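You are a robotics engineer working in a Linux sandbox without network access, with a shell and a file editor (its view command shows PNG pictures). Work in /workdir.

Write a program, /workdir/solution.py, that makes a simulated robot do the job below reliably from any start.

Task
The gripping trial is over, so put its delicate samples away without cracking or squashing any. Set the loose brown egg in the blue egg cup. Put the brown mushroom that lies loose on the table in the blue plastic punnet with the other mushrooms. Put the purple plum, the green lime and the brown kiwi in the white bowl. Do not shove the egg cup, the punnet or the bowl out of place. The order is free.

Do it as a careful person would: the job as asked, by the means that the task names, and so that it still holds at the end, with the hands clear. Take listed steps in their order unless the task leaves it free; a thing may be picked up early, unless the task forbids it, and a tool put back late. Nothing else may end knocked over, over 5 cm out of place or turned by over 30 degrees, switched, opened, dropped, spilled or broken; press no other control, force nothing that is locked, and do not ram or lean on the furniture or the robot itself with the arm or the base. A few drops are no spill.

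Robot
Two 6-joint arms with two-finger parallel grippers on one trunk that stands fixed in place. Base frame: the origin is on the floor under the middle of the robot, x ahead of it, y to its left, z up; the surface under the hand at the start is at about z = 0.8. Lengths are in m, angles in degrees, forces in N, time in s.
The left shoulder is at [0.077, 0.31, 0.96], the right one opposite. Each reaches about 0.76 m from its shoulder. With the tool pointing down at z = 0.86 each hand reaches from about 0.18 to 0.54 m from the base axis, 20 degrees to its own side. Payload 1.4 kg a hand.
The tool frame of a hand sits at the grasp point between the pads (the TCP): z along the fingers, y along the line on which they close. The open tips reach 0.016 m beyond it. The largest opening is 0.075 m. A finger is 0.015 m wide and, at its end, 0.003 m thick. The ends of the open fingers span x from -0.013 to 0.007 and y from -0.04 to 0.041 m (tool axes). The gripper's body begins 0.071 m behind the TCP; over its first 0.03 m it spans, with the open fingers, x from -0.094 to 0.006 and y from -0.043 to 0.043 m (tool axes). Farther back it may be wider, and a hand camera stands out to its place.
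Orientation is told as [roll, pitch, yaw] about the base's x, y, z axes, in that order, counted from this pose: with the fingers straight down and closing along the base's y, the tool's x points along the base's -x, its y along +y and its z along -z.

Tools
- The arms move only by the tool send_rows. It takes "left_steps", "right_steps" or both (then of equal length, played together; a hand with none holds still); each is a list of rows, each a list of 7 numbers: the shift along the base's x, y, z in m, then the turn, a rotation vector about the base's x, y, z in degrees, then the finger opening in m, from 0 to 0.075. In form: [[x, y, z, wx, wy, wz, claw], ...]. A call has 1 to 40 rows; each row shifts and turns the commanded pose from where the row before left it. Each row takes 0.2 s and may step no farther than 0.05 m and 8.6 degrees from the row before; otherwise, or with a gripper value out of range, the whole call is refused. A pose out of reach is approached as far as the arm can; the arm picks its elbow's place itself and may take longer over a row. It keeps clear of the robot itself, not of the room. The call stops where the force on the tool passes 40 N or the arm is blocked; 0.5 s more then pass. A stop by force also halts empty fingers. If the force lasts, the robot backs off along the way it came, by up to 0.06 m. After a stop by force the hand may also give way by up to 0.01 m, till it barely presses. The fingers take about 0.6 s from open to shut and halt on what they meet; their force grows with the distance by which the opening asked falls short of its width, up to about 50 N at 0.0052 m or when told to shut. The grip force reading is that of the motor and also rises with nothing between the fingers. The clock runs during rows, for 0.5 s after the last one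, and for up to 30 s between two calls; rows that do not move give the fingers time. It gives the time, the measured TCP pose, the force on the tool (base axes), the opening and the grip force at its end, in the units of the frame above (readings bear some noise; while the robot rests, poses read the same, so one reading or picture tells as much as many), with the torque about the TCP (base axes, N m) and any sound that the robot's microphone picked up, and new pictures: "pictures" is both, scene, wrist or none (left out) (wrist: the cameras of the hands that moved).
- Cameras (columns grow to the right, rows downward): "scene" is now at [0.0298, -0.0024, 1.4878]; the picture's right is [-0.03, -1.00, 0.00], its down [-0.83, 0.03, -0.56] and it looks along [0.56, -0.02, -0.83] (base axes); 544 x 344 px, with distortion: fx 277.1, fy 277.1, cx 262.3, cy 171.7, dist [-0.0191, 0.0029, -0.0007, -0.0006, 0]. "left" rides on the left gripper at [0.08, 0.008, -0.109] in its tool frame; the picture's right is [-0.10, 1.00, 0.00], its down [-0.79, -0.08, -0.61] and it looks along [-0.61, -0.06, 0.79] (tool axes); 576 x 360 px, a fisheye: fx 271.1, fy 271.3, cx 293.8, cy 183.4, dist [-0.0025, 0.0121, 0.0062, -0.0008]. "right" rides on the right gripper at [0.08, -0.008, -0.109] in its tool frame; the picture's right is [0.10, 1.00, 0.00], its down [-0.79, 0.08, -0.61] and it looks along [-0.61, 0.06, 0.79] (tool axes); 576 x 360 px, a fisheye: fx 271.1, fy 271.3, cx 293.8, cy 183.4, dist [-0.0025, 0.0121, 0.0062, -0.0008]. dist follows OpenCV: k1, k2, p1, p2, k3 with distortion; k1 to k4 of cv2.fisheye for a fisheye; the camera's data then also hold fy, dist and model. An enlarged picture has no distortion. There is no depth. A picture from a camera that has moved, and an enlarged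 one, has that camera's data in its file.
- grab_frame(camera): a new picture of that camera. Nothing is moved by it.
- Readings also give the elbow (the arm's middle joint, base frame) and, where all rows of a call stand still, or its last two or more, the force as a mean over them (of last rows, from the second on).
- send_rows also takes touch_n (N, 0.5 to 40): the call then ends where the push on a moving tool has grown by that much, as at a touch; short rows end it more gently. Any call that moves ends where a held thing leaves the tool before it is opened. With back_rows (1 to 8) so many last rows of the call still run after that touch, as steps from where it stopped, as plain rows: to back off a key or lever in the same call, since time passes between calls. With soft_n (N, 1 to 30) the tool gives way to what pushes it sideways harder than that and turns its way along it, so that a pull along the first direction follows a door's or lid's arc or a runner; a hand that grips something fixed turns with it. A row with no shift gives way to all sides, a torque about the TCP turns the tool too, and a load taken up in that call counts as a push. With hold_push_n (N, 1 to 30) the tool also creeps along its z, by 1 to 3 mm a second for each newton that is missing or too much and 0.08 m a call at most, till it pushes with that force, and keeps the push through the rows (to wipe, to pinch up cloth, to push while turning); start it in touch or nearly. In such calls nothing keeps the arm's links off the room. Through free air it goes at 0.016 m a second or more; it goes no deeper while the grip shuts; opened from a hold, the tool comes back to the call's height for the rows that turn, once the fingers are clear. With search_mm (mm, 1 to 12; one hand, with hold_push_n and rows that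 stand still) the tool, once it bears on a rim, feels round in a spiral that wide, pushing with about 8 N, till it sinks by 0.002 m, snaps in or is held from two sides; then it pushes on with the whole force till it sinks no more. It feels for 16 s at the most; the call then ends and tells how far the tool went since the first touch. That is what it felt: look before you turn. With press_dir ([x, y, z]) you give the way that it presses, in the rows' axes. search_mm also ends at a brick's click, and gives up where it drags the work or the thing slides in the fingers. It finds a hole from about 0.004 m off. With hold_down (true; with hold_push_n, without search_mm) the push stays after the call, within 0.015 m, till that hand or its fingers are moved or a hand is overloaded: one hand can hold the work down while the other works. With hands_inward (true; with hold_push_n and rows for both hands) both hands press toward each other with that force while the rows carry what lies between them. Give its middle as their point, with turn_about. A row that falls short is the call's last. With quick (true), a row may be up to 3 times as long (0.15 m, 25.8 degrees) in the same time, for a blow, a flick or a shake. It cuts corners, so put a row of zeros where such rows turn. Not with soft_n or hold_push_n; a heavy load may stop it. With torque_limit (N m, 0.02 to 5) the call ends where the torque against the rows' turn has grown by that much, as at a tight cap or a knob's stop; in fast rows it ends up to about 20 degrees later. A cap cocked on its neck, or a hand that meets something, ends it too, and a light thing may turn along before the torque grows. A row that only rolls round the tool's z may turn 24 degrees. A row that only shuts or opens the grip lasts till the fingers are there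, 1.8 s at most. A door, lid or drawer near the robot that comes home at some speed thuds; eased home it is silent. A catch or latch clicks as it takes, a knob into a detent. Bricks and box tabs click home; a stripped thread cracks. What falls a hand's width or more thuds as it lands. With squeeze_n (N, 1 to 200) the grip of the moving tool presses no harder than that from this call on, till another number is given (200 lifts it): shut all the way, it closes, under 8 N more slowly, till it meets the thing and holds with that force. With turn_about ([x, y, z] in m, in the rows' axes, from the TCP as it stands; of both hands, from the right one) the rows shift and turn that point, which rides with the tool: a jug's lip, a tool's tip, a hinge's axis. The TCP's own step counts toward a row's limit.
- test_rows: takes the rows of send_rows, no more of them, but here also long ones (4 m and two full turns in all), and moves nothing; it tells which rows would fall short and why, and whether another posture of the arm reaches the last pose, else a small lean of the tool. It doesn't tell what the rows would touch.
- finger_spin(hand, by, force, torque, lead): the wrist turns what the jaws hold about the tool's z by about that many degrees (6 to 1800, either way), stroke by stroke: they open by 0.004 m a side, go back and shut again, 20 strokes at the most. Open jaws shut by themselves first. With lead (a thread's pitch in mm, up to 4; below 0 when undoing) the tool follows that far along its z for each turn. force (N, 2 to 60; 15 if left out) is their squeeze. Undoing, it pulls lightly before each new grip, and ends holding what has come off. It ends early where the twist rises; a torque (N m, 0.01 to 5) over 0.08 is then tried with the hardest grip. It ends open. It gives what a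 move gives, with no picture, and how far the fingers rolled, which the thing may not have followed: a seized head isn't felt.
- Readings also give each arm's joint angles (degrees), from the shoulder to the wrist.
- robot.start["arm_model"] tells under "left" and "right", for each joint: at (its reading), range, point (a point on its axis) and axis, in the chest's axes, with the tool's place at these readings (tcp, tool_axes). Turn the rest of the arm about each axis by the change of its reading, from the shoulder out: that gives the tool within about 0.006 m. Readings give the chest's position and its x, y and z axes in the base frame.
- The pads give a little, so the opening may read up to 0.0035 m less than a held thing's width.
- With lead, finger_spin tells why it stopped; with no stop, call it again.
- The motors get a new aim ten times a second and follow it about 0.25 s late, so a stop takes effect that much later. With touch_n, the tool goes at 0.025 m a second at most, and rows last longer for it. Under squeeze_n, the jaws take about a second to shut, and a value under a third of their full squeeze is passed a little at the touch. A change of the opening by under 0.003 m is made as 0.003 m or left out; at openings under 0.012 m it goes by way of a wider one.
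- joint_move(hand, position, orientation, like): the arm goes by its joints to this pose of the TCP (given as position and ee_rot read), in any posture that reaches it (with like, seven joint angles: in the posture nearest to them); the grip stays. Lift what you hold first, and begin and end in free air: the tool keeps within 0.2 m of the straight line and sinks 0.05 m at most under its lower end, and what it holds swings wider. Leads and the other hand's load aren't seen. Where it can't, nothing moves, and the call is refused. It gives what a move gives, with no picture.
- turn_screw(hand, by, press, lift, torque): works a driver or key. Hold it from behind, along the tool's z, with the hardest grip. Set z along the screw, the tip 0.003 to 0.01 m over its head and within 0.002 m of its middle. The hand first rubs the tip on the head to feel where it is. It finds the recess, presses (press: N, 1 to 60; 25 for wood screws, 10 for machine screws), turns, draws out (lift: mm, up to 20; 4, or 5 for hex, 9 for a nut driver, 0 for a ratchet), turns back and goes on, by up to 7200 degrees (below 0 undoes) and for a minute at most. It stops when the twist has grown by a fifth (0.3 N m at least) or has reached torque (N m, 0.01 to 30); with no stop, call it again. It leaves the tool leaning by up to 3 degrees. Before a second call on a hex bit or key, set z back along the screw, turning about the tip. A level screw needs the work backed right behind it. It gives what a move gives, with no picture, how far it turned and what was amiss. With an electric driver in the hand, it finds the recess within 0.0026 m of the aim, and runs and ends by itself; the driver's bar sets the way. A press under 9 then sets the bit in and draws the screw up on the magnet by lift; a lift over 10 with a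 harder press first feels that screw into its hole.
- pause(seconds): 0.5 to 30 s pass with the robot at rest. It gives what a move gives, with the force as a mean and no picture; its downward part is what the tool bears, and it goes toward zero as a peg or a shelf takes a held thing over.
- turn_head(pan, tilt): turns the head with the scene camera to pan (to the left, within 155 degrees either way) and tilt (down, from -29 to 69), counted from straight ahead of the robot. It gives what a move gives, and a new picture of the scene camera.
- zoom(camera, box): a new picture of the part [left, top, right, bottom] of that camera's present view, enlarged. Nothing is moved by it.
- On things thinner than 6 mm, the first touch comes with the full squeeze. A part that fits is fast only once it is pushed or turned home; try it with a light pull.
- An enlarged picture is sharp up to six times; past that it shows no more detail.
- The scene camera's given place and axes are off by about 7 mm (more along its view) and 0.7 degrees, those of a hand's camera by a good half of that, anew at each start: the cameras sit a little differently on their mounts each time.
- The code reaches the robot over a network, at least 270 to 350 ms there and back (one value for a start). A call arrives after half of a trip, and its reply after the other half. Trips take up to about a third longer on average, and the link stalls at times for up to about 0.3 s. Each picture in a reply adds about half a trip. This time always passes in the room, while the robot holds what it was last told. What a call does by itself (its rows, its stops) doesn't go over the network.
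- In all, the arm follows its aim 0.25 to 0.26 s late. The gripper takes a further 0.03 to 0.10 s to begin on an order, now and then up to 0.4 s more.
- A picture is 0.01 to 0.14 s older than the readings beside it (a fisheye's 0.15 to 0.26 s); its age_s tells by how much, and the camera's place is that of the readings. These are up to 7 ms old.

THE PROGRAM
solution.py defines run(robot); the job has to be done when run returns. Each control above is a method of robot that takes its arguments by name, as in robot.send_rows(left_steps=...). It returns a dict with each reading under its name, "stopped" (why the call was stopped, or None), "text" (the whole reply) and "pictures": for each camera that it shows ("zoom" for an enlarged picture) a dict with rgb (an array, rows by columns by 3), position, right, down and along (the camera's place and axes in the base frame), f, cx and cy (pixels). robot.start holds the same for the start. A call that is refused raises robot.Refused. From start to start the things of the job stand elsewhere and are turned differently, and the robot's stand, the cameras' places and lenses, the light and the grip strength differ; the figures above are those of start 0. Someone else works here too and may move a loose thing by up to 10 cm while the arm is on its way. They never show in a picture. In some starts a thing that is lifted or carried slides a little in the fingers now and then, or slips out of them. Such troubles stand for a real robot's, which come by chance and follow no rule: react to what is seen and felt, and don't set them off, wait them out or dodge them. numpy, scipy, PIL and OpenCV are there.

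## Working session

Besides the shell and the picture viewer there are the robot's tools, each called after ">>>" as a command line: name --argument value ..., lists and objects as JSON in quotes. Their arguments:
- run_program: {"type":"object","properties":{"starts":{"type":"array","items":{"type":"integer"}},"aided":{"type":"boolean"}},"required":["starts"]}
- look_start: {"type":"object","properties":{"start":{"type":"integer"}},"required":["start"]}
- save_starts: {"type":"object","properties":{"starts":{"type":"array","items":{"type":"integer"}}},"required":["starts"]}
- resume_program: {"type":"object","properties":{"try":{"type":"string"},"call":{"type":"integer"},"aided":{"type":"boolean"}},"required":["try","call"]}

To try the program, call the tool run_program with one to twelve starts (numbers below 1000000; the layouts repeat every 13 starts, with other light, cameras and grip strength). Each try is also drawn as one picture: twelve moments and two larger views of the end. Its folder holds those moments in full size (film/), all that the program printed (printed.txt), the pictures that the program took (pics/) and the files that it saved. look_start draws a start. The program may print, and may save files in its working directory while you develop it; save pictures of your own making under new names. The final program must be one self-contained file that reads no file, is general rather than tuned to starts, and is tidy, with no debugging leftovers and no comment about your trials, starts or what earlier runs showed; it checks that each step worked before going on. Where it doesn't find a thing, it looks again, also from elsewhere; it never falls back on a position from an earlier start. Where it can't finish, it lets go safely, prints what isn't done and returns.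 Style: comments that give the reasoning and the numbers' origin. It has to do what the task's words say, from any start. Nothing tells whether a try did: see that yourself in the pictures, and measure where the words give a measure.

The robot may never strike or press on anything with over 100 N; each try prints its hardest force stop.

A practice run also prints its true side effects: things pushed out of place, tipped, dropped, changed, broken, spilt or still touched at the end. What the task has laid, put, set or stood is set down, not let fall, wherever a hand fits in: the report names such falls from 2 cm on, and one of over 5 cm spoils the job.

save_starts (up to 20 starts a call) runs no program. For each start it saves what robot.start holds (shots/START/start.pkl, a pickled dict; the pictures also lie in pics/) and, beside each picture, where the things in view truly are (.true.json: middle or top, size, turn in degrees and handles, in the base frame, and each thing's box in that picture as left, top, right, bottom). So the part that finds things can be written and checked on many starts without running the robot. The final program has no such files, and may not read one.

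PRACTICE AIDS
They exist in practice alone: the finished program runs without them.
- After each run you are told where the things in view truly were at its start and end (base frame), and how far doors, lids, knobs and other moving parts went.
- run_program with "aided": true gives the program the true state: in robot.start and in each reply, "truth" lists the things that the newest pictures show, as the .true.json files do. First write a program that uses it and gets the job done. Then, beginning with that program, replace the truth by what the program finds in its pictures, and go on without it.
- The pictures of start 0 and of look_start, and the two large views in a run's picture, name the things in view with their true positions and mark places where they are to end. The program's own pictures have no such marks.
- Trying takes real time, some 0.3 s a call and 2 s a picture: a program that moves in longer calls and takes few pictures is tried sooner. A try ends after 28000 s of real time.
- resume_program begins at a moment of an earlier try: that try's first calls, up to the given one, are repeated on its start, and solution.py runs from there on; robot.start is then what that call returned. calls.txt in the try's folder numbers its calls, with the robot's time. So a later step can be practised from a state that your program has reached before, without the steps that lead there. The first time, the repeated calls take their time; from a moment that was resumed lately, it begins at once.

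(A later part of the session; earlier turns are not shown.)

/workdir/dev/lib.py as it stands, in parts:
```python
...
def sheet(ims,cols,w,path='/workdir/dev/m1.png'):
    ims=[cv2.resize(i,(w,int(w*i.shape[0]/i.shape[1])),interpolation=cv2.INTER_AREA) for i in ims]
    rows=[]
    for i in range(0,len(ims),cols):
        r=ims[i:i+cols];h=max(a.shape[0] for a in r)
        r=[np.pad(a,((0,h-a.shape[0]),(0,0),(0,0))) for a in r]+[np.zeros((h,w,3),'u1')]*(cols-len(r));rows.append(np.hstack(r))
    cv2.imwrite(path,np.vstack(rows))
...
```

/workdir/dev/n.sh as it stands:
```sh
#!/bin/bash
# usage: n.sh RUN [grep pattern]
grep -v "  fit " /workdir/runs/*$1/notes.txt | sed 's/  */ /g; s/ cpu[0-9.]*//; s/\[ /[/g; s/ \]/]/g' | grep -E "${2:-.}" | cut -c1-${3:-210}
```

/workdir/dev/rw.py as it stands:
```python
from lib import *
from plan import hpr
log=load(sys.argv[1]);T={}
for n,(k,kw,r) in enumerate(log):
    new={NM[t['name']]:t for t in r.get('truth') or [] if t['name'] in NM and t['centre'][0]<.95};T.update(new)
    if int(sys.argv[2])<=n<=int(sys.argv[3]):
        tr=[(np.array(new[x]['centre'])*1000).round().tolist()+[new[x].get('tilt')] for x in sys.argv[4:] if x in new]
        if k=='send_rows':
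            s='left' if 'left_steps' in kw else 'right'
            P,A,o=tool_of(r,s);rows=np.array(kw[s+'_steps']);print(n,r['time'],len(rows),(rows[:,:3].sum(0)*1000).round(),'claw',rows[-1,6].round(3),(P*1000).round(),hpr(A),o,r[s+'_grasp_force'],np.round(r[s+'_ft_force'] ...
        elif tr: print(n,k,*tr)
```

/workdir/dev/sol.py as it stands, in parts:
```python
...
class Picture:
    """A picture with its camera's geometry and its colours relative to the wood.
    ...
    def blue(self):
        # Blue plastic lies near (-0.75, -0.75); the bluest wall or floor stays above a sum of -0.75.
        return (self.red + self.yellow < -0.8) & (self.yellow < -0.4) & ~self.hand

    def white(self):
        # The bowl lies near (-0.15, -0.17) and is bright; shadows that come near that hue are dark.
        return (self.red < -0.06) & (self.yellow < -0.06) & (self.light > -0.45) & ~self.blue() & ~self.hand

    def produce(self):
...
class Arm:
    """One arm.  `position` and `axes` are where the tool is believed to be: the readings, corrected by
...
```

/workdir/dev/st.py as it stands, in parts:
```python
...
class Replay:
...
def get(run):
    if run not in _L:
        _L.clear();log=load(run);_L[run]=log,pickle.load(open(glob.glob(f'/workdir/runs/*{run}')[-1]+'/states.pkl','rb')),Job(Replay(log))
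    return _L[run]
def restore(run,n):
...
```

>>> run_program --starts '[62,63,68,27,23,13,72,73,74,75,76,77]' --aided true

```text
start 62: the program ran to its end; ended at 262 s after 150 calls; force stops 0; side effects: none; picture: runs/019_start62/film.png
truly, at the start (base frame, m): egg middle [0.522, 0.222, 0.819], turned 10.0 degrees; egg cup middle [0.644, 0.322, 0.831], turned -142.0 degrees; brown mushroom middle [0.531, 0.016, 0.819], turned 12.0 degrees; mushroom punnet middle [0.683, 0.07, 0.825], turned -90.0 degrees; plum middle [0.658, -0.352, 0.827]; cereal bowl middle [0.672, -0.148, 0.834], turned -166.0 degrees; lime middle [0.477, -0.215, 0.824]; kiwi middle [0.515, -0.067, 0.823]; small brown mushroom middle [0.661, 0.133, 0.82], turned 109.0 degrees; white mushroom middle [0.703, 0.105, 0.819], turned 10.0 degrees; small brown mushroom middle [0.688, 0.045, 0.82], turned 42.0 degrees; small brown mushroom middle [0.658, 0.009, 0.821], turned -50.0 degrees; white mushroom middle [0.725, 0.04, 0.818], turned -132.0 degrees
truly, at the end (base frame, m): egg middle [0.645, 0.322, 0.86], turned -31.0 degrees; egg cup middle [0.645, 0.322, 0.831], turned -142.0 degrees; brown mushroom middle [0.665, 0.08, 0.823], turned 36.0 degrees; mushroom punnet middle [0.683, 0.07, 0.825], turned -90.0 degrees; plum middle [0.649, -0.117, 0.848]; cereal bowl middle [0.672, -0.148, 0.834], turned -166.0 degrees; lime middle [0.65, -0.175, 0.841]; kiwi middle [0.695, -0.141, 0.836]
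truly, parts that move: left soft finger upper link turns from 0 (shut) to 40 (open) degrees: -0.1 at the start, -0.1 to -0.1 on the way, -0.1 at the end; left soft finger tip turns from 0 (shut) to 40 (open) degrees: -0 at the start, -0 to -0 on the way, -0 at the end; left soft finger lower link turns from 0 (shut) to 40 (open) degrees: -0.1 at the start, -0.1 to -0.1 on the way, -0.1 at the end; left soft finger root turns from 0 (shut) to 40 (open) degrees: -0.2 at the start, -0.2 to -0.2 on the way, -0.2 at the end
the kiwi is in the bowl
the lime is in the bowl
the plum is in the bowl
the mushroom is in the punnet
the egg is in the egg cup

start 63: the program ran to its end; ended at 405 s after 227 calls; force stops 0; side effects: none; picture: runs/019_start63/film.png
truly, at the start (base frame, m): egg middle [0.613, 0.182, 0.825], turned -68.0 degrees; egg cup middle [0.6, 0.29, 0.831], turned 50.0 degrees; brown mushroom middle [0.474, 0.111, 0.819], turned -130.0 degrees; mushroom punnet middle [0.588, 0.069, 0.825], turned -90.0 degrees; plum middle [0.561, -0.411, 0.827]; cereal bowl middle [0.578, -0.16, 0.834], turned -90.0 degrees; lime middle [0.456, -0.344, 0.824]; kiwi middle [0.448, -0.156, 0.823]; small brown mushroom middle [0.566, 0.132, 0.82], turned 109.0 degrees; white mushroom middle [0.608, 0.104, 0.819], turned 10.0 degrees; small brown mushroom middle [0.593, 0.045, 0.82], turned 43.0 degrees; small brown mushroom middle [0.562, 0.008, 0.821], turned -50.0 degrees; white mushroom middle [0.63, 0.039, 0.818], turned -133.0 degrees
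truly, at the end (base frame, m): egg middle [0.602, 0.291, 0.871], turned 73.0 degrees; egg cup middle [0.6, 0.29, 0.831], turned 50.0 degrees; brown mushroom middle [0.568, 0.075, 0.823], turned -140.0 degrees; mushroom punnet middle [0.588, 0.068, 0.825], turned -90.0 degrees; plum middle [0.55, -0.131, 0.852]; cereal bowl middle [0.578, -0.16, 0.834], turned -90.0 degrees; lime middle [0.553, -0.189, 0.846]; kiwi middle [0.598, -0.153, 0.835]; small brown mushroom middle [0.566, 0.131, 0.82], turned 109.0 degrees; white mushroom middle [0.608, 0.103, 0.819], turned 10.0 degrees; small brown mushroom middle [0.593, 0.044, 0.82], turned 42.0 degrees; small brown mushroom middle [0.562, 0.007, 0.821], turned -50.0 degrees; white mushroom middle [0.63, 0.038, 0.818], turned -132.0 degrees; force gauge middle [0.511, -0.93, 1.042], slid to -0.0 (shut 0.0, open 0.065)
truly, parts that move: left soft finger upper link turns from 0 (shut) to 40 (open) degrees: -0.1 at the start, -0.1 to -0.1 on the way, -0.1 at the end; left soft finger tip turns from 0 (shut) to 40 (open) degrees: -0 at the start, -0 to -0 on the way, -0 at the end; left soft finger lower link turns from 0 (shut) to 40 (open) degrees: -0.1 at the start, -0.1 to -0.1 on the way, -0.1 at the end; left soft finger root turns from 0 (shut) to 40 (open) degrees: -0.2 at the start, -0.2 to -0.2 on the way, -0.2 at the end; force gauge slides from 0 (shut) to 65 (open) mm: -0 at the start, -0 to -0 on the way, -0 at the end
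the hand does not come to rest at the egg; looking again
the kiwi is in the bowl
the lime is in the bowl
the plum is in the bowl
the mushroom is in the punnet
the egg is in the egg cup

start 68: the program ran to its end; ended at 318 s after 167 calls; force stops 0; side effects: none; picture: runs/019_start68/film.png
truly, at the start (base frame, m): egg middle [0.626, 0.366, 0.82], turned -94.0 degrees; egg cup middle [0.639, 0.443, 0.831], turned -119.0 degrees; brown mushroom middle [0.525, 0.214, 0.819], turned -180.0 degrees; mushroom punnet middle [0.64, 0.151, 0.825], turned -90.0 degrees; plum middle [0.664, -0.316, 0.827]; cereal bowl middle [0.63, -0.079, 0.834], turned -90.0 degrees; lime middle [0.505, -0.101, 0.824]; kiwi middle [0.513, 0.046, 0.823]; small brown mushroom middle [0.618, 0.214, 0.82], turned 109.0 degrees; white mushroom middle [0.66, 0.186, 0.819], turned 10.0 degrees; small brown mushroom middle [0.645, 0.126, 0.82], turned 42.0 degrees; small brown mushroom middle [0.615, 0.09, 0.821], turned -50.0 degrees; white mushroom middle [0.682, 0.121, 0.818], turned -132.0 degrees
truly, at the end (base frame, m): egg middle [0.635, 0.446, 0.862], turned 127.0 degrees; egg cup middle [0.635, 0.446, 0.831], turned -121.0 degrees; brown mushroom middle [0.619, 0.163, 0.823], turned 23.0 degrees; mushroom punnet middle [0.64, 0.151, 0.825], turned -90.0 degrees; plum middle [0.587, -0.069, 0.866]; cereal bowl middle [0.63, -0.079, 0.834], turned -90.0 degrees; lime middle [0.663, -0.062, 0.854]; kiwi middle [0.618, -0.092, 0.833]; gauge power key middle [0.578, -0.864, 0.995], slid to -0.0 (shut 0.0, open 0.002); force gauge middle [0.611, -0.88, 1.042], slid to -0.0 (shut 0.0, open 0.065)
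truly, parts that move: gauge power key slides from 0 (shut) to 2 (open) mm: -0 at the start, -0 to -0 on the way, -0 at the end; force gauge slides from 0 (shut) to 65 (open) mm: -0 at the start, -0 to -0 on the way, -0 at the end; left soft finger upper link turns from 0 (shut) to 40 (open) degrees: -0.1 at the start, -0.1 to -0.1 on the way, -0.1 at the end; left soft finger tip turns from 0 (shut) to 40 (open) degrees: -0 at the start, -0 to -0 on the way, -0 at the end; left soft finger lower link turns from 0 (shut) to 40 (open) degrees: -0.1 at the start, -0.1 to -0.1 on the way, -0.1 at the end; left soft finger root turns from 0 (shut) to 40 (open) degrees: -0.2 at the start, -0.2 to -0.2 on the way, -0.2 at the end; air pump switch slides from 0 (shut) to 16 (open) mm: 0 at the start, 0 to 0 on the way, 0 at the end
the mushroom is not where it was; looking again
the kiwi is in the bowl
the lime is in the bowl
the plum is in the bowl
the mushroom is in the punnet
the egg is in the egg cup

start 27: the program ran to its end; ended at 266 s after 153 calls; force stops 0; side effects: kiwi was let fall 3 cm into its place; picture: runs/019_start27/film.png
truly, at the start (base frame, m): egg middle [0.606, 0.235, 0.819], turned 65.0 degrees; egg cup middle [0.597, 0.389, 0.831], turned -69.0 degrees; brown mushroom middle [0.554, 0.007, 0.819], turned 30.0 degrees; mushroom punnet middle [0.687, 0.12, 0.825], turned -90.0 degrees; plum middle [0.641, -0.36, 0.827]; cereal bowl middle [0.677, -0.11, 0.834], turned -90.0 degrees; lime middle [0.586, -0.282, 0.824]; kiwi middle [0.502, -0.09, 0.823]; small brown mushroom middle [0.665, 0.183, 0.82], turned 109.0 degrees; white mushroom middle [0.707, 0.155, 0.819], turned 10.0 degrees; small brown mushroom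 middle [0.662, 0.059, 0.821], turned -50.0 degrees; small brown mushroom middle [0.692, 0.095, 0.82], turned 42.0 degrees; white mushroom middle [0.729, 0.09, 0.818], turned -132.0 degrees
truly, at the end (base frame, m): egg middle [0.597, 0.39, 0.86], turned -34.0 degrees; egg cup middle [0.597, 0.39, 0.831], turned -69.0 degrees; brown mushroom middle [0.664, 0.131, 0.823], turned 52.0 degrees; mushroom punnet middle [0.687, 0.12, 0.825], turned -90.0 degrees; plum middle [0.663, -0.075, 0.854]; cereal bowl middle [0.677, -0.11, 0.834], turned -90.0 degrees; lime middle [0.712, -0.091, 0.861]; kiwi middle [0.669, -0.119, 0.831]; gauge power key middle [0.578, -0.864, 0.995], slid to -0.0 (shut 0.0, open 0.002); force gauge middle [0.611, -0.88, 1.042], slid to -0.0 (shut 0.0, open 0.065)
truly, parts that move: force gauge slides from 0 (shut) to 65 (open) mm: -0 at the start, -0 to -0 on the way, -0 at the end; gauge power key slides from 0 (shut) to 2 (open) mm: -0 at the start, -0 to -0 on the way, -0 at the end; left soft finger upper link turns from 0 (shut) to 40 (open) degrees: -0.1 at the start, -0.1 to -0.1 on the way, -0.1 at the end; left soft finger tip turns from 0 (shut) to 40 (open) degrees: -0 at the start, -0 to -0 on the way, -0 at the end; left soft finger lower link turns from 0 (shut) to 40 (open) degrees: -0.1 at the start, -0.1 to -0.1 on the way, -0.1 at the end; left soft finger root turns from 0 (shut) to 40 (open) degrees: -0.2 at the start, -0.2 to -0.2 on the way, -0.2 at the end; air pump switch slides from 0 (shut) to 16 (open) mm: 0 at the start, 0 to 0 on the way, 0 at the end; right soft finger tip turns from 0 (shut) to 40 (open) degrees: -0 at the start, -0 to -0 on the way, -0 at the end
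the kiwi is in the bowl
the lime is in the bowl
the plum is in the bowl
the mushroom is in the punnet
the egg is in the egg cup

start 23: the program ran to its end; ended at 440 s after 242 calls; force stops 0; side effects: none; picture: runs/019_start23/film.png
truly, at the start (base frame, m): egg middle [0.522, 0.222, 0.819], turned 10.0 degrees; egg cup middle [0.644, 0.322, 0.831], turned -142.0 degrees; brown mushroom middle [0.531, 0.016, 0.819], turned 12.0 degrees; mushroom punnet middle [0.683, 0.07, 0.825], turned -90.0 degrees; plum middle [0.658, -0.352, 0.827]; cereal bowl middle [0.672, -0.148, 0.834], turned -166.0 degrees; lime middle [0.477, -0.215, 0.824]; kiwi middle [0.515, -0.067, 0.823]; small brown mushroom middle [0.661, 0.133, 0.82], turned 109.0 degrees; white mushroom middle [0.703, 0.105, 0.819], turned 10.0 degrees; small brown mushroom middle [0.688, 0.045, 0.82], turned 42.0 degrees; small brown mushroom middle [0.658, 0.009, 0.821], turned -50.0 degrees; white mushroom middle [0.725, 0.04, 0.818], turned -132.0 degrees
truly, at the end (base frame, m): egg middle [0.644, 0.322, 0.859], turned -50.0 degrees; egg cup middle [0.644, 0.322, 0.831], turned -142.0 degrees; brown mushroom middle [0.587, 0.1, 0.818], turned 52.0 degrees; mushroom punnet middle [0.683, 0.07, 0.825], turned -90.0 degrees; plum middle [0.689, -0.187, 0.859]; cereal bowl middle [0.672, -0.148, 0.834], turned -166.0 degrees; lime middle [0.641, -0.157, 0.846]; kiwi middle [0.693, -0.138, 0.836]
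truly, parts that move: left soft finger upper link turns from 0 (shut) to 40 (open) degrees: -0.1 at the start, -0.1 to -0.1 on the way, -0.1 at the end; left soft finger tip turns from 0 (shut) to 40 (open) degrees: -0 at the start, -0 to -0 on the way, -0 at the end; left soft finger lower link turns from 0 (shut) to 40 (open) degrees: -0.1 at the start, -0.1 to -0.1 on the way, -0.1 at the end; left soft finger root turns from 0 (shut) to 40 (open) degrees: -0.2 at the start, -0.2 to -0.2 on the way, -0.2 at the end
the mushroom is not where it was; looking again
the mushroom is not where it was; looking again
the mushroom is not where it was; looking again
the egg is not where it was; looking again
the egg is not where it was; looking again
the mushroom is not where it was; looking again
the bowl is not where it was; looking again
the egg is not where it was; looking again
the bowl is not where it was; looking again
the mushroom slipped out of the fingers; looking again
the kiwi is in the bowl
the lime is in the bowl
the plum is in the bowl
NOT DONE: the mushroom has not been set in the punnet
the egg is in the egg cup

start 13: the program ran to its end; ended at 276 s after 146 calls; force stops 0; side effects: none; picture: runs/019_start13/film.png
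truly, at the start (base frame, m): egg middle [0.486, 0.345, 0.819], turned 170.0 degrees; egg cup middle [0.469, 0.204, 0.831], turned -169.0 degrees; brown mushroom middle [0.377, 0.164, 0.819], turned -33.0 degrees; mushroom punnet middle [0.578, 0.07, 0.825], turned -90.0 degrees; plum middle [0.553, -0.389, 0.827]; cereal bowl middle [0.581, -0.185, 0.834], turned 90.0 degrees; lime middle [0.442, -0.404, 0.824]; kiwi middle [0.404, -0.179, 0.823]; small brown mushroom middle [0.553, 0.009, 0.821], turned -50.0 degrees; small brown mushroom middle [0.583, 0.045, 0.82], turned 42.0 degrees; white mushroom middle [0.62, 0.04, 0.818], turned -132.0 degrees; small brown mushroom middle [0.556, 0.133, 0.82], turned 109.0 degrees
truly, at the end (base frame, m): egg middle [0.469, 0.203, 0.859], turned -53.0 degrees; egg cup middle [0.469, 0.204, 0.831], turned -169.0 degrees; brown mushroom middle [0.541, 0.068, 0.822], turned 71.0 degrees; mushroom punnet middle [0.578, 0.07, 0.825], turned -90.0 degrees; plum middle [0.583, -0.226, 0.853]; cereal bowl middle [0.581, -0.185, 0.834], turned 90.0 degrees; lime middle [0.551, -0.19, 0.843]; kiwi middle [0.608, -0.18, 0.837]; force gauge middle [0.511, -0.93, 1.042], slid to -0.0 (shut 0.0, open 0.065)
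truly, parts that move: left soft finger upper link turns from 0 (shut) to 40 (open) degrees: -0.1 at the start, -0.1 to -0.1 on the way, -0.1 at the end; left soft finger tip turns from 0 (shut) to 40 (open) degrees: -0 at the start, -0 to -0 on the way, -0 at the end; left soft finger lower link turns from 0 (shut) to 40 (open) degrees: -0.1 at the start, -0.1 to -0.1 on the way, -0.1 at the end; left soft finger root turns from 0 (shut) to 40 (open) degrees: -0.2 at the start, -0.2 to -0.2 on the way, -0.2 at the end; air pump switch slides from 0 (shut) to 16 (open) mm: 0 at the start, 0 to 0 on the way, 0 at the end; right soft finger tip turns from 0 (shut) to 40 (open) degrees: -0 at the start, -0 to -0 on the way, -0 at the end; right soft finger upper link turns from 0 (shut) to 40 (open) degrees: -0.1 at the start, -0.1 to -0.1 on the way, -0.1 at the end; force gauge slides from 0 (shut) to 65 (open) mm: -0 at the start, -0 to -0 on the way, -0 at the end
the kiwi is in the bowl
the lime is in the bowl
the plum is in the bowl
the mushroom is in the punnet
the egg is in the egg cup

start 72: the program ran to its end; ended at 272 s after 149 calls; force stops 0; side effects: kiwi was let fall 3 cm into its place; picture: runs/019_start72/film.png
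truly, at the start (base frame, m): egg middle [0.492, 0.46, 0.82], turned -160.0 degrees; egg cup middle [0.627, 0.36, 0.831], turned 133.0 degrees; brown mushroom middle [0.502, 0.121, 0.819], turned -30.0 degrees; mushroom punnet middle [0.64, 0.159, 0.825], turned -90.0 degrees; plum middle [0.604, -0.227, 0.827]; cereal bowl middle [0.642, -0.065, 0.834], turned -1.0 degrees; lime middle [0.506, -0.142, 0.824]; kiwi middle [0.5, -0.037, 0.823]; small brown mushroom middle [0.618, 0.222, 0.82], turned 109.0 degrees; white mushroom middle [0.66, 0.194, 0.819], turned 10.0 degrees; small brown mushroom middle [0.615, 0.098, 0.821], turned -50.0 degrees; small brown mushroom middle [0.645, 0.134, 0.82], turned 42.0 degrees; white mushroom middle [0.682, 0.129, 0.818], turned -132.0 degrees
truly, at the end (base frame, m): egg middle [0.627, 0.359, 0.861], turned -57.0 degrees; egg cup middle [0.627, 0.359, 0.831], turned 132.0 degrees; brown mushroom middle [0.601, 0.176, 0.822], turned 80.0 degrees; mushroom punnet middle [0.638, 0.159, 0.825], turned -90.0 degrees; plum middle [0.648, -0.059, 0.873]; cereal bowl middle [0.673, -0.02, 0.834], turned -5.0 degrees; lime middle [0.678, 0.02, 0.85]; kiwi middle [0.664, -0.028, 0.831]; gauge power key middle [0.578, -0.864, 0.995], slid to -0.0 (shut 0.0, open 0.002); gauge zero key middle [0.578, -0.896, 0.995], slid to -0.0 (shut 0.0, open 0.002); force gauge middle [0.611, -0.88, 1.042], slid to -0.0 (shut 0.0, open 0.065)
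truly, parts that move: force gauge slides from 0 (shut) to 65 (open) mm: -0 at the start, -0 to -0 on the way, -0 at the end; gauge power key slides from 0 (shut) to 2 (open) mm: -0 at the start, -0 to -0 on the way, -0 at the end; gauge zero key slides from 0 (shut) to 2 (open) mm: -0 at the start, -0 to -0 on the way, -0 at the end
the kiwi is in the bowl
the lime is in the bowl
the plum is in the bowl
the mushroom is in the punnet
the egg is in the egg cup

start 73: the program ran to its end; ended at 306 s after 175 calls; force stops 0; side effects: none; picture: runs/019_start73/film.png
truly, at the start (base frame, m): egg middle [0.485, 0.422, 0.82], turned -110.0 degrees; egg cup middle [0.639, 0.302, 0.831], turned -56.0 degrees; brown mushroom middle [0.423, 0.129, 0.819], turned 17.0 degrees; mushroom punnet middle [0.59, 0.162, 0.825], turned -90.0 degrees; plum middle [0.635, -0.335, 0.827]; cereal bowl middle [0.558, -0.155, 0.834], turned 15.0 degrees; lime middle [0.476, -0.36, 0.824]; kiwi middle [0.439, 0.015, 0.823]; small brown mushroom middle [0.568, 0.225, 0.82], turned 109.0 degrees; small brown mushroom middle [0.565, 0.101, 0.821], turned -50.0 degrees
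truly, at the end (base frame, m): egg middle [0.639, 0.302, 0.868], turned -1.0 degrees; egg cup middle [0.639, 0.302, 0.831], turned -56.0 degrees; brown mushroom middle [0.567, 0.164, 0.824], turned 52.0 degrees; mushroom punnet middle [0.59, 0.162, 0.825], turned -90.0 degrees; plum middle [0.521, -0.154, 0.851]; cereal bowl middle [0.558, -0.155, 0.834], turned 15.0 degrees; lime middle [0.551, -0.191, 0.843]; kiwi middle [0.572, -0.135, 0.836]; force gauge middle [0.561, -0.88, 1.042], slid to -0.0 (shut 0.0, open 0.065)
truly, parts that move: force gauge slides from 0 (shut) to 65 (open) mm: -0 at the start, -0 to -0 on the way, -0 at the end; left soft finger upper link turns from 0 (shut) to 40 (open) degrees: -0.1 at the start, -0.1 to -0.1 on the way, -0.1 at the end; left soft finger tip turns from 0 (shut) to 40 (open) degrees: -0 at the start, -0 to -0 on the way, -0 at the end; left soft finger lower link turns from 0 (shut) to 40 (open) degrees: -0.1 at the start, -0.1 to -0.1 on the way, -0.1 at the end; left soft finger root turns from 0 (shut) to 40 (open) degrees: -0.2 at the start, -0.2 to -0.2 on the way, -0.2 at the end; air pump switch slides from 0 (shut) to 16 (open) mm: 0 at the start, 0 to 0 on the way, 0 at the end; right soft finger tip turns from 0 (shut) to 40 (open) degrees: -0 at the start, -0 to -0 on the way, -0 at the end; right soft finger upper link turns from 0 (shut) to 40 (open) degrees: -0.1 at the start, -0.1 to -0.1 on the way, -0.1 at the end
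the hand does not come to rest at the egg; looking again
the kiwi is in the bowl
the lime is in the bowl
the plum is in the bowl
the mushroom is in the punnet
the egg is in the egg cup

start 74: the program ran to its end; ended at 322 s after 160 calls; force stops 0; side effects: none; picture: runs/019_start74/film.png
truly, at the start (base frame, m): egg middle [0.462, 0.287, 0.819], turned -23.0 degrees; egg cup middle [0.417, 0.415, 0.831], turned -15.0 degrees; brown mushroom middle [0.386, 0.092, 0.819], turned -98.0 degrees; mushroom punnet middle [0.505, 0.169, 0.825], turned -90.0 degrees; plum middle [0.497, -0.268, 0.827]; cereal bowl middle [0.495, -0.06, 0.834], turned -90.0 degrees; lime middle [0.373, -0.223, 0.824]; kiwi middle [0.367, 0.011, 0.823]; small brown mushroom middle [0.483, 0.232, 0.82], turned 110.0 degrees; white mushroom middle [0.525, 0.204, 0.819], turned 11.0 degrees; small brown mushroom middle [0.48, 0.108, 0.821], turned -50.0 degrees; left soft finger upper link middle [0.705, -0.603, 0.885], turned to -0.1 degrees (shut 0.0, open 40.0); left soft finger lower link middle [0.705, -0.603, 0.862], turned to -0.1 degrees (shut 0.0, open 40.0); left soft finger tip middle [0.705, -0.604, 0.908], turned to -0.0 degrees (shut 0.0, open 40.0); left soft finger root middle [0.705, -0.603, 0.839], turned to -0.2 degrees (shut 0.0, open 40.0); small foam sheet middle [0.825, -0.304, 0.802], turned -90.0 degrees
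truly, at the end (base frame, m): egg middle [0.416, 0.415, 0.859], turned -13.0 degrees; egg cup middle [0.416, 0.415, 0.831], turned -19.0 degrees; brown mushroom middle [0.47, 0.178, 0.822], turned 37.0 degrees; mushroom punnet middle [0.505, 0.169, 0.825], turned -90.0 degrees; plum middle [0.523, -0.027, 0.86]; cereal bowl middle [0.495, -0.06, 0.834], turned -90.0 degrees; lime middle [0.471, -0.033, 0.842]; kiwi middle [0.502, -0.075, 0.832]; gauge power key middle [0.478, -0.814, 0.995], slid to -0.0 (shut 0.0, open 0.002); gauge zero key middle [0.478, -0.846, 0.995], slid to -0.0 (shut 0.0, open 0.002); force gauge middle [0.511, -0.83, 1.042], slid to -0.0 (shut 0.0, open 0.065)
truly, parts that move: left soft finger upper link turns from 0 (shut) to 40 (open) degrees: -0.1 at the start, -0.1 to -0.1 on the way, -0.1 at the end; left soft finger lower link turns from 0 (shut) to 40 (open) degrees: -0.1 at the start, -0.1 to -0.1 on the way, -0.1 at the end; left soft finger tip turns from 0 (shut) to 40 (open) degrees: -0 at the start, -0 to -0 on the way, -0 at the end; left soft finger root turns from 0 (shut) to 40 (open) degrees: -0.2 at the start, -0.2 to -0.2 on the way, -0.2 at the end; gauge power key slides from 0 (shut) to 2 (open) mm: -0 at the start, -0 to -0 on the way, -0 at the end; gauge zero key slides from 0 (shut) to 2 (open) mm: -0 at the start, -0 to -0 on the way, -0 at the end; force gauge slides from 0 (shut) to 65 (open) mm: -0 at the start, -0 to -0 on the way, -0 at the end
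the kiwi is in the bowl
the lime is in the bowl
the plum is in the bowl
the mushroom is in the punnet
the egg is in the egg cup

start 75: the program ran to its end; ended at 266 s after 144 calls; force stops 0; side effects: plum was let fall 3 cm into its place; picture: runs/019_start75/film.png
truly, at the start (base frame, m): egg middle [0.522, 0.222, 0.819], turned 10.0 degrees; egg cup middle [0.644, 0.322, 0.831], turned -142.0 degrees; brown mushroom middle [0.531, 0.016, 0.819], turned 12.0 degrees; mushroom punnet middle [0.683, 0.07, 0.825], turned -90.0 degrees; plum middle [0.658, -0.352, 0.827]; cereal bowl middle [0.672, -0.148, 0.834], turned -166.0 degrees; lime middle [0.477, -0.215, 0.824]; kiwi middle [0.515, -0.067, 0.823]; small brown mushroom middle [0.661, 0.133, 0.82], turned 109.0 degrees; white mushroom middle [0.703, 0.105, 0.819], turned 10.0 degrees; small brown mushroom middle [0.688, 0.045, 0.82], turned 42.0 degrees; small brown mushroom middle [0.658, 0.009, 0.821], turned -50.0 degrees; white mushroom middle [0.725, 0.04, 0.818], turned -132.0 degrees
truly, at the end (base frame, m): egg middle [0.645, 0.322, 0.859], turned -64.0 degrees; egg cup middle [0.645, 0.322, 0.831], turned -143.0 degrees; brown mushroom middle [0.666, 0.083, 0.823], turned 38.0 degrees; mushroom punnet middle [0.683, 0.07, 0.825], turned -90.0 degrees; plum middle [0.662, -0.114, 0.849]; cereal bowl middle [0.672, -0.148, 0.834], turned -166.0 degrees; lime middle [0.645, -0.16, 0.843]; kiwi middle [0.699, -0.148, 0.837]
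truly, parts that move: left soft finger upper link turns from 0 (shut) to 40 (open) degrees: -0.1 at the start, -0.1 to -0.1 on the way, -0.1 at the end; left soft finger tip turns from 0 (shut) to 40 (open) degrees: -0 at the start, -0 to -0 on the way, -0 at the end; left soft finger lower link turns from 0 (shut) to 40 (open) degrees: -0.1 at the start, -0.1 to -0.1 on the way, -0.1 at the end; left soft finger root turns from 0 (shut) to 40 (open) degrees: -0.2 at the start, -0.2 to -0.2 on the way, -0.2 at the end
the kiwi is in the bowl
the lime is in the bowl
the plum is in the bowl
the mushroom is in the punnet
the egg is in the egg cup

start 76: the program ran to its end; ended at 299 s after 172 calls; force stops 0; side effects: none; picture: runs/019_start76/film.png
truly, at the start (base frame, m): egg middle [0.613, 0.182, 0.825], turned -68.0 degrees; egg cup middle [0.6, 0.29, 0.831], turned 50.0 degrees; brown mushroom middle [0.474, 0.111, 0.819], turned -130.0 degrees; mushroom punnet middle [0.588, 0.069, 0.825], turned -90.0 degrees; plum middle [0.561, -0.411, 0.827]; cereal bowl middle [0.578, -0.16, 0.834], turned -90.0 degrees; lime middle [0.456, -0.344, 0.824]; kiwi middle [0.448, -0.156, 0.823]; small brown mushroom middle [0.566, 0.132, 0.82], turned 109.0 degrees; white mushroom middle [0.608, 0.104, 0.819], turned 10.0 degrees; small brown mushroom middle [0.593, 0.045, 0.82], turned 43.0 degrees; small brown mushroom middle [0.562, 0.008, 0.821], turned -50.0 degrees; white mushroom middle [0.63, 0.039, 0.818], turned -133.0 degrees
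truly, at the end (base frame, m): egg middle [0.6, 0.292, 0.869], turned 75.0 degrees; egg cup middle [0.6, 0.29, 0.831], turned 49.0 degrees; brown mushroom middle [0.56, 0.079, 0.823], turned -143.0 degrees; mushroom punnet middle [0.588, 0.068, 0.825], turned -90.0 degrees; plum middle [0.576, -0.123, 0.848]; cereal bowl middle [0.578, -0.16, 0.834], turned -90.0 degrees; lime middle [0.54, -0.172, 0.849]; kiwi middle [0.596, -0.167, 0.834]; force gauge middle [0.511, -0.93, 1.042], slid to -0.0 (shut 0.0, open 0.065)
truly, parts that move: force gauge slides from 0 (shut) to 65 (open) mm: -0 at the start, -0 to -0 on the way, -0 at the end; left soft finger upper link turns from 0 (shut) to 40 (open) degrees: -0.1 at the start, -0.1 to -0.1 on the way, -0.1 at the end; left soft finger tip turns from 0 (shut) to 40 (open) degrees: -0 at the start, -0 to -0 on the way, -0 at the end; left soft finger lower link turns from 0 (shut) to 40 (open) degrees: -0.1 at the start, -0.1 to -0.1 on the way, -0.1 at the end; left soft finger root turns from 0 (shut) to 40 (open) degrees: -0.2 at the start, -0.2 to -0.2 on the way, -0.2 at the end; air pump switch slides from 0 (shut) to 16 (open) mm: 0 at the start, 0 to 0 on the way, 0 at the end; right soft finger tip turns from 0 (shut) to 40 (open) degrees: -0 at the start, -0 to -0 on the way, -0 at the end; right soft finger upper link turns from 0 (shut) to 40 (open) degrees: -0.1 at the start, -0.1 to -0.1 on the way, -0.1 at the end
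the kiwi is in the bowl
the lime is in the bowl
the plum is in the bowl
the mushroom is in the punnet
the egg is in the egg cup

start 77: the program ran to its end; ended at 273 s after 142 calls; force stops 0; side effects: none; picture: runs/019_start77/film.png
truly, at the start (base frame, m): egg middle [0.512, 0.29, 0.819], turned -53.0 degrees; egg cup middle [0.592, 0.368, 0.831], turned 10.0 degrees; brown mushroom middle [0.376, 0.091, 0.819], turned 5.0 degrees; mushroom punnet middle [0.593, 0.07, 0.825], turned -90.0 degrees; plum middle [0.624, -0.33, 0.827]; cereal bowl middle [0.6, -0.124, 0.834], turned 2.0 degrees; lime middle [0.462, -0.33, 0.824]; kiwi middle [0.459, 0.047, 0.823]; small brown mushroom middle [0.568, 0.009, 0.821], turned -50.0 degrees; small brown mushroom middle [0.598, 0.045, 0.82], turned 42.0 degrees; white mushroom middle [0.635, 0.04, 0.818], turned -132.0 degrees
truly, at the end (base frame, m): egg middle [0.592, 0.367, 0.868], turned 46.0 degrees; egg cup middle [0.592, 0.368, 0.831], turned 10.0 degrees; brown mushroom middle [0.556, 0.074, 0.822], turned 72.0 degrees; mushroom punnet middle [0.593, 0.07, 0.825], turned -90.0 degrees; plum middle [0.598, -0.085, 0.852]; cereal bowl middle [0.6, -0.124, 0.834], turned 2.0 degrees; lime middle [0.565, -0.12, 0.851]; kiwi middle [0.617, -0.129, 0.833]
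truly, parts that move: left soft finger root turns from 0 (shut) to 40 (open) degrees: -0.2 at the start, -0.2 to -0.2 on the way, -0.2 at the end; left soft finger upper link turns from 0 (shut) to 40 (open) degrees: -0.1 at the start, -0.1 to -0.1 on the way, -0.1 at the end; left soft finger tip turns from 0 (shut) to 40 (open) degrees: -0 at the start, -0 to -0 on the way, -0 at the end; left soft finger lower link turns from 0 (shut) to 40 (open) degrees: -0.1 at the start, -0.1 to -0.1 on the way, -0.1 at the end; air pump switch slides from 0 (shut) to 16 (open) mm: 0 at the start, 0 to 0 on the way, 0 at the end; force gauge slides from 0 (shut) to 65 (open) mm: -0 at the start, -0 to -0 on the way, -0 at the end
the kiwi is in the bowl
the lime is in the bowl
the plum is in the bowl
the mushroom is in the punnet
the egg is in the egg cup
```

```bash
cd /workdir; dev/n.sh 019_start23 '.' 200 | sed -n '/ARRIVED plum/,$p' | grep -v "^ cost\|! approach\|! take\|!! step" | cut -c1-190
```

```text
#95 t=152 ARRIVED plum at[637.2 -354.3 820.3][-40. 45. -0.]
#98 TOOK plum opening 0.0478 held [-7.7 0. -3.3]
#101 t=162 look right bowl at[638.1 -163.6 978.1][-31. 61. -1.] shift[-18.8 -2.8 -0.1] twist[-2. -0.1 0.6] h0/d-0 err[-14.6 -3.4 0.] held[-10.6 0.9 -1.6] err[-14.2 -2.5 0.1]
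#102 t=168 ARRIVED bowl at[669.9 -180. 874.4][-31. 60. -0.]
 release [673.8 -181.2 884.3] h15/d65 err[-14.2 -4.2 -0.7] true [688. -177. 885.] None
#108 t=174 look right bowl at[641.5 -163.1 975.9][-31. 60. 0.] shift[-18.1 -3.2 0.] twist[-1.7 0. 0.6] h0/d-0 err[-15.6 -2.6 0.]
#109 inspect bowl hand 3 kiwi[20.9 9.4 34.8]err[-0.1 -0.6 -1.2] lime[-26.5 -9.5 46.1]err[4.5 -0.5 0.1] plum[15.8 -40.9 59.7]err[-1.2 -1.9 0.7]
#112 t=184 SURVEY done ['kiwi', 'lime', 'plum'] {'punnet': 5, 'bowl': 3, 'egg cup': 0}
#115 ! look the mushroom is not where it was
#121 t=202 SURVEY done ['kiwi', 'lime', 'plum'] {'punnet': 5, 'bowl': 3, 'egg cup': 0}
 mushroom [582.8 85. 821.3] h-47/d78 err[-10.2 -9. -1.5]
 vacancy hand egg cup 0.13
#125 t=210 look left mushroom at[551.2 84.1 924.5][0. 45. 0.] shift[-23.8 -13.1 -27.] twist[4.3 -12.6 -1.] h-12/d81 err[-24.9 -1.2 -4.4]
#128 ! look the mushroom is not where it was
#134 t=226 SURVEY done ['kiwi', 'lime', 'plum'] {'punnet': 5, 'bowl': 3, 'egg cup': 0}
 mushroom [583.2 85.4 821.4] h-44/d73 err[-9.8 -8.6 -1.4]
#137 ! look the egg is not where it was
#140 t=243 SURVEY done ['kiwi', 'lime', 'plum'] {'punnet': 5, 'bowl': 3, 'egg cup': 0}
#143 ! look the egg is not where it was
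#147 t=260 SURVEY done ['kiwi', 'lime', 'plum'] {'punnet': 5, 'bowl': 3, 'egg cup': 0}
 mushroom [583.1 85.1 821.3] h-51/d74 err[-9.9 -8.9 -1.5]
#151 t=268 look left mushroom at[558.3 90.6 933.9][2. 43. -0.] shift[-25.1 -12.5 -15.2] twist[4.1 -9.1 -1.9] h-48/d45 err[-17.8 -9. -5.7]
#154 ! look the mushroom is not where it was
#158 t=283 SURVEY done ['kiwi', 'lime', 'plum'] {'punnet': 5, 'bowl': 3, 'egg cup': 0}
 mushroom [583.1 85.3 821.4] h-50/d74 err[-9.9 -8.7 -1.4]
 vacancy hand bowl 0.52
#162 ! look the bowl is not where it was
#165 t=301 SURVEY done ['kiwi', 'lime', 'plum'] {'punnet': 5, 'bowl': 3, 'egg cup': 0}
 mushroom [583.2 85.1 821.3] h-44/d75 err[-9.8 -8.9 -1.5]
#168 ! look the egg is not where it was
#172 t=313 SURVEY done ['kiwi', 'lime', 'plum'] {'punnet': 5, 'bowl': 3, 'egg cup': 0}
 mushroom [582.7 85.3 821.3] h4/d78 err[-10.3 -8.7 -1.5]
#176 t=320 look left egg at[505.3 231.6 931.7][79. -15. -8.] shift[-24.4 -4.2 -11.9] twist[2.4 -6.6 -2.8] h-94/d18 err[-14.4 3.3 0.1]
#180 t=325 look left egg at[511. 232. 874.3][84. -15. -3.] shift[-23.3 -2. -6.5] twist[2.1 -6.4 -3.] h-98/d11 err[-16.6 -2.3 -0.7]
#184 t=329 look left egg at[502.6 222. 851.6][85. -15. 0.] shift[-22.8 -2.5 -5.] twist[1.9 -6.4 -2.8] h-98/d7 err[-17.5 -0.1 0.2]
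#185 t=334 ARRIVED egg at[505.9 224.5 824.8][85. -20. -0.]
#190 TOOK egg opening 0.0418 held [1.2 0. 4.7]
#197 t=360 look left egg cup at[600.5 328.5 965.3][-20. 60. -1.] shift[-19.6 -2.4 0.7] twist[2.8 -6.2 -3.4] h0/d-0 err[-8.5 -3.6 -0.] held[0. 0.1 6.6] err[-18.1 -1.4 -1.]
#200 t=363 look left egg cup at[630.8 318.7 903.2][-19. 61. -1.] shift[-19. -3.8 2.9] twist[2.4 -4.8 -3.8] h0/d-0 err[-11.6 -6.4 -0.] held[-0.3 0.2 7.] err[-16.3 -5.1 0.]
#201 t=367 ARRIVED egg cup at[626.6 318.5 877.1][-18. 62. -0.]
 release [632.6 316.8 874.1] h81/d87 err[-16.4 -5.2 0.1] true [649. 322. 874.] 176
#210 inspect egg cup head 1 egg[0. 0. 68.5]err[0. 0. 9.5]
#210 t=378 SURVEY done ['egg', 'kiwi', 'lime', 'plum'] {'punnet': 5, 'bowl': 3, 'egg cup': 1}
 egg cup [636.1 318.2 800.] h0/d-0 err[-7.9 -3.8 0.]
 mushroom [583.2 85.1 821.3] h-47/d74 err[-9.8 -8.9 -1.5]
#214 t=387 look left mushroom at[563.1 78.1 924.4][2. 35. 1.] shift[-16.6 -8.4 -4.7] twist[3. -4.6 -2.4] h-39/d49 err[-9.9 -4.8 2.9]
 vacancy hand bowl 0.55
#219 ! look the bowl is not where it was
#224 t=404 SURVEY done ['egg', 'kiwi', 'lime', 'plum'] {'punnet': 5, 'bowl': 3, 'egg cup': 1}
 mushroom [582.7 84.9 821.2] h-1/d79 err[-10.3 -9.1 -1.6]
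 vacancy hand bowl 0.28
#228 t=412 look left mushroom at[558.1 86.7 932.2][2. 35. -1.] shift[-15.4 -9.7 -3.3] twist[2.7 -4.2 -2.2] h-39/d52 err[-10.8 -8. 3.9]
 vacancy hand bowl 0.37
#232 t=417 look left mushroom at[581.1 83. 863.9][-2. 35. -1.] shift[-10.7 -11.3 -1.] twist[2.2 -4.2 -3.2] h-38/d46 err[-14.5 -7.4 -1.7]
#233 t=421 ARRIVED mushroom at[574.2 88.1 817.9][0. 35. 0.]
#242 t=438 SURVEY done ['egg', 'kiwi', 'lime', 'plum'] {'punnet': 5, 'bowl': 3, 'egg cup': 1}
 punnet [668.1 65.4 800.] h-0/d-0 err[-14.9 -4.6 0.]
 mushroom [575.9 91.9 821.4] h-52/d79 err[-11.1 -8.1 -1.4]
real 864
```

```bash
cd /workdir; dev/n.sh 019_start23 '.' 200 | head -14 | cut -c1-170; cd dev; python rw.py 019_start23 110 240 mushroom | awk 'NR%6==1' | cut -c1-150;  python rw.py 019_start23 233 240 mushroom | cut -c1-250; python st.py 019_start23:114,124,127 019_start23:228
```

```text
#14 inspect punnet head 5
#15 inspect bowl head 0
#16 inspect egg cup head 0
#16 t=12 SURVEY done [] {'punnet': 5, 'bowl': 0, 'egg cup': 0}
 punnet [668.3 65.5 800.] h-0/d-0 err[-14.7 -4.5 0.]
 bowl [657.1 -151.7 800.] h0/d-0 err[-14.9 -3.7 0.]
 egg cup [636.2 318.2 800.] h0/d-0 err[-7.8 -3.8 -0.]
 kiwi [502.3 -69.5 822.5] h65/d-1 err[-12.7 -2.5 -0.5]
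 lime [462.6 -217. 822.9] h-6/d9 err[-14.4 -2. -1.1]
 plum [641.8 -354.1 824.8] h130/d10 err[-16.2 -2.1 -2.2]
 mushroom [518.7 12.4 823.8] h0/d3 err[-12.3 -3.6 0.]
 egg [512.4 218.2 820.7] h-100/d10 err[-9.6 -3.8 1.7]
 cost left kiwi 28.8
 cost right kiwi 9.2
110 182.3 26 [-399. -458.    2.] claw 0.075 [ 259. -619.  981.] [-55  12   0] 0.0748 0.0 [ 3. -4.  2.] None  [593.0, 94.0, 818.0, 52]
116 194.3 3 [-1.  1. 31.] claw 0.075 [557.  87. 947.] [ 0 35  0] 0.075 0.1 [-7.  4. -4.] None  [593.0, 94.0, 818.0, 52]
122 210.3 26 [ 318. -521.  -36.] claw 0.075 [575.  97. 952.] [ 2 32 -4] 0.075 0.0 [-2.  1. -1.] None  [593.0, 94.0, 818.0, 52]
128 zoom [593.0, 94.0, 818.0, 52]
134 zoom [593.0, 94.0, 818.0, 52]
140 zoom [593.0, 94.0, 818.0, 52]
146 zoom [593.0, 94.0, 818.0, 52]
152 272.7 8 [  8.  -1. -81.] claw 0.068 [591. 100. 872.] [-8 36 -5] 0.068 0.0 [ 1. -1.  3.] None  [593.0, 94.0, 818.0, 52]
158 zoom [593.0, 94.0, 818.0, 52]
164 turn_head [593.0, 94.0, 818.0, 52]
170 turn_head [593.0, 94.0, 818.0, 52]
176 grab_frame [593.0, 94.0, 818.0, 52]
182 grab_frame [593.0, 94.0, 818.0, 52]
188 340.1 16 [ -5.  -0. 121.] claw 0.0 [528. 227. 892.] [ 87 -23   6] 0.0418 9.6 [ 7.  0. -0.] None  [593.0, 94.0, 818.0, 52]
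194 357.2 40 [104.  98.  53.] claw 0.0 [612. 321. 953.] [-12  50 -13] 0.0418 9.7 [ 6.  1. -1.] None  [593.0, 94.0, 818.0, 52]
200 zoom [593.0, 94.0, 818.0, 52]
206 turn_head [593.0, 94.0, 818.0, 52]
212 grab_frame [593.0, 94.0, 818.0, 52]
218 zoom [593.0, 94.0, 818.0, 52]
224 zoom [593.0, 94.0, 818.0, 52]
230 grab_frame [593.0, 94.0, 818.0, 52]
236 428.1 18 [  1.  -0. 133.] claw 0.0 [585.  98. 877.] [ 4 30 -2] 0.0231 0.0 [-5.  2. -1.] stopped in row 10 (left hand): the held thing left the too
233 421.3 7 [ -9.   1. -44.] claw 0.068 [585.  99. 819.] [ 4 30 -2] 0.0678 0.0 [ 3. -2.  2.] None  [593.0, 94.0, 818.0, 52]
234 grab_frame [593.0, 94.0, 818.0, 52]
235 425.0 1 [0. 0. 0.] claw 0.0 [584.  98. 818.] [ 4 30 -2] 0.0417 6.7 [-4.  2.  1.] None  [594.0, 100.0, 818.0, 52]
236 428.1 18 [  1.  -0. 133.] claw 0.0 [585.  98. 877.] [ 4 30 -2] 0.0231 0.0 [-5.  2. -1.] stopped in row 10 (left hand): the held thing left the tool; the commanded pose is now the measured one  [587.0, 100.0, 818.0, 52]
237 429.4 1 [0. 0. 0.] claw 0.045 [584.  98. 877.] [ 4 30 -2] 0.0447 0.0 [-1.  1. -0.] None  [587.0, 100.0, 818.0, 52]
238 431.0 4 [-2.  1. 65.] claw 0.045 [581.  99. 934.] [ 4 30 -2] 0.0447 0.1 [-7.  4. -2.] None  [587.0, 100.0, 818.0, 52]
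239 437.0 26 [-324.  518.   39.] claw 0.045 [261. 619. 979.] [55 12  0] 0.0447 0.0 [4. 3. 2.] None  [587.0, 100.0, 818.0, 52]
240 turn_head [587.0, 100.0, 818.0, 52]
```

View /workdir/dev/m1.png

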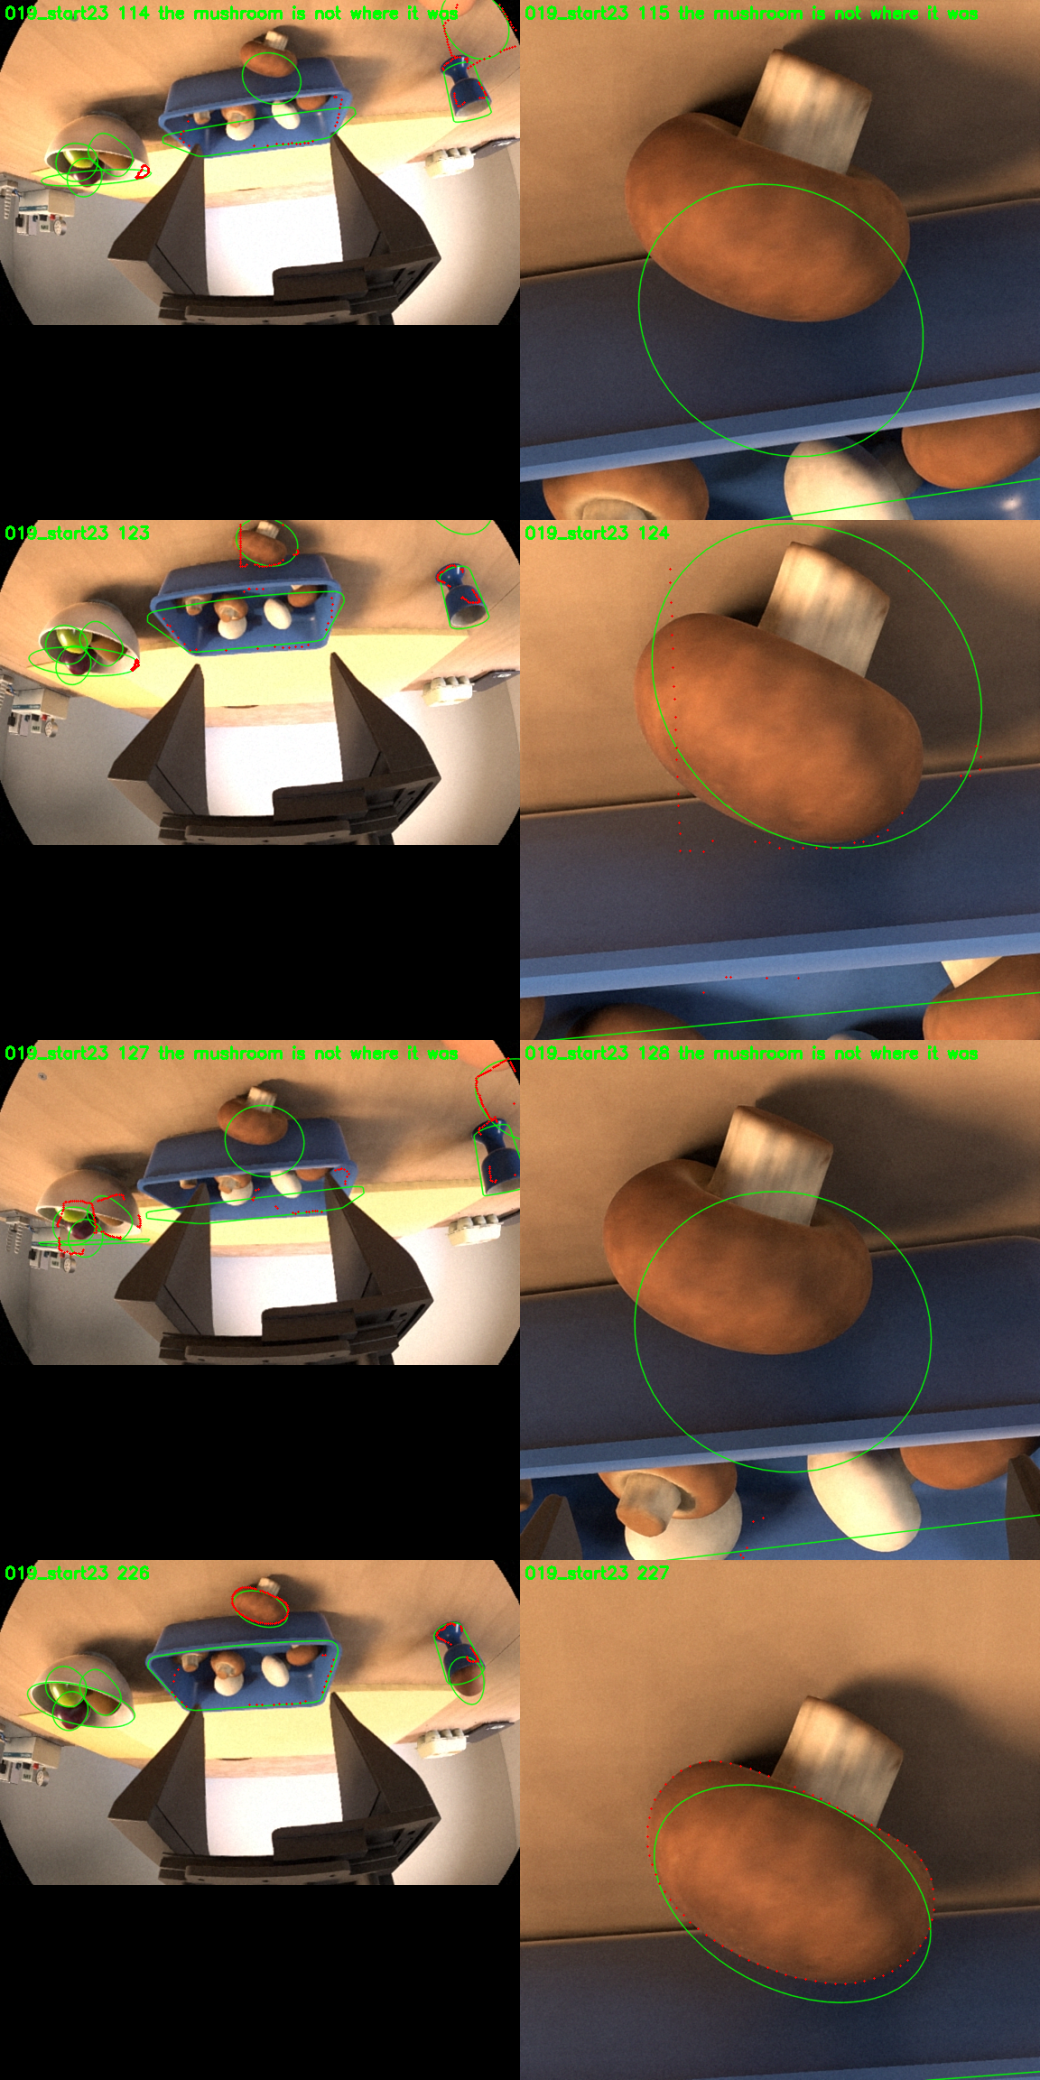

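```bash
cd /workdir/dev; cat > wd.py <<'E'
from st import *
run=sys.argv[1];log,S,job=get(run);ims=[]
np.set_printoptions(precision=2)
def masks(p,d):
    im=d['rgb'][...,::-1].copy();m=im//3
    m[p.produce()]=(0,0,255);m[p.blue()]=(255,0,0);m[p.white()]=(255,255,255);return [im,m]
side=sys.argv[2];a=Arm(Replay(log),side);d=log[0][2]['pictures'][side];print('start',a.wood);ims+=masks(Picture(d,arm=a),d)
for n in map(int,sys.argv[3:]):
    job,arm,f=restore(run,n);d=log[n][2]['pictures'][side];p=Picture(d,arm.wood,arm);print(n,'anchored',p.wood,'free',Picture(d,arm=arm).wood);ims+=masks(p,d)
sheet(ims,2,480)
E
python wd.py 019_start23 left 114 226
```

```text
start [4.53 0.09 0.17]
114 anchored [4.53 0.09 0.17] free [5.11 0.32 0.38]
226 anchored [4.53 0.09 0.17] free [5.06 0.32 0.39]
```

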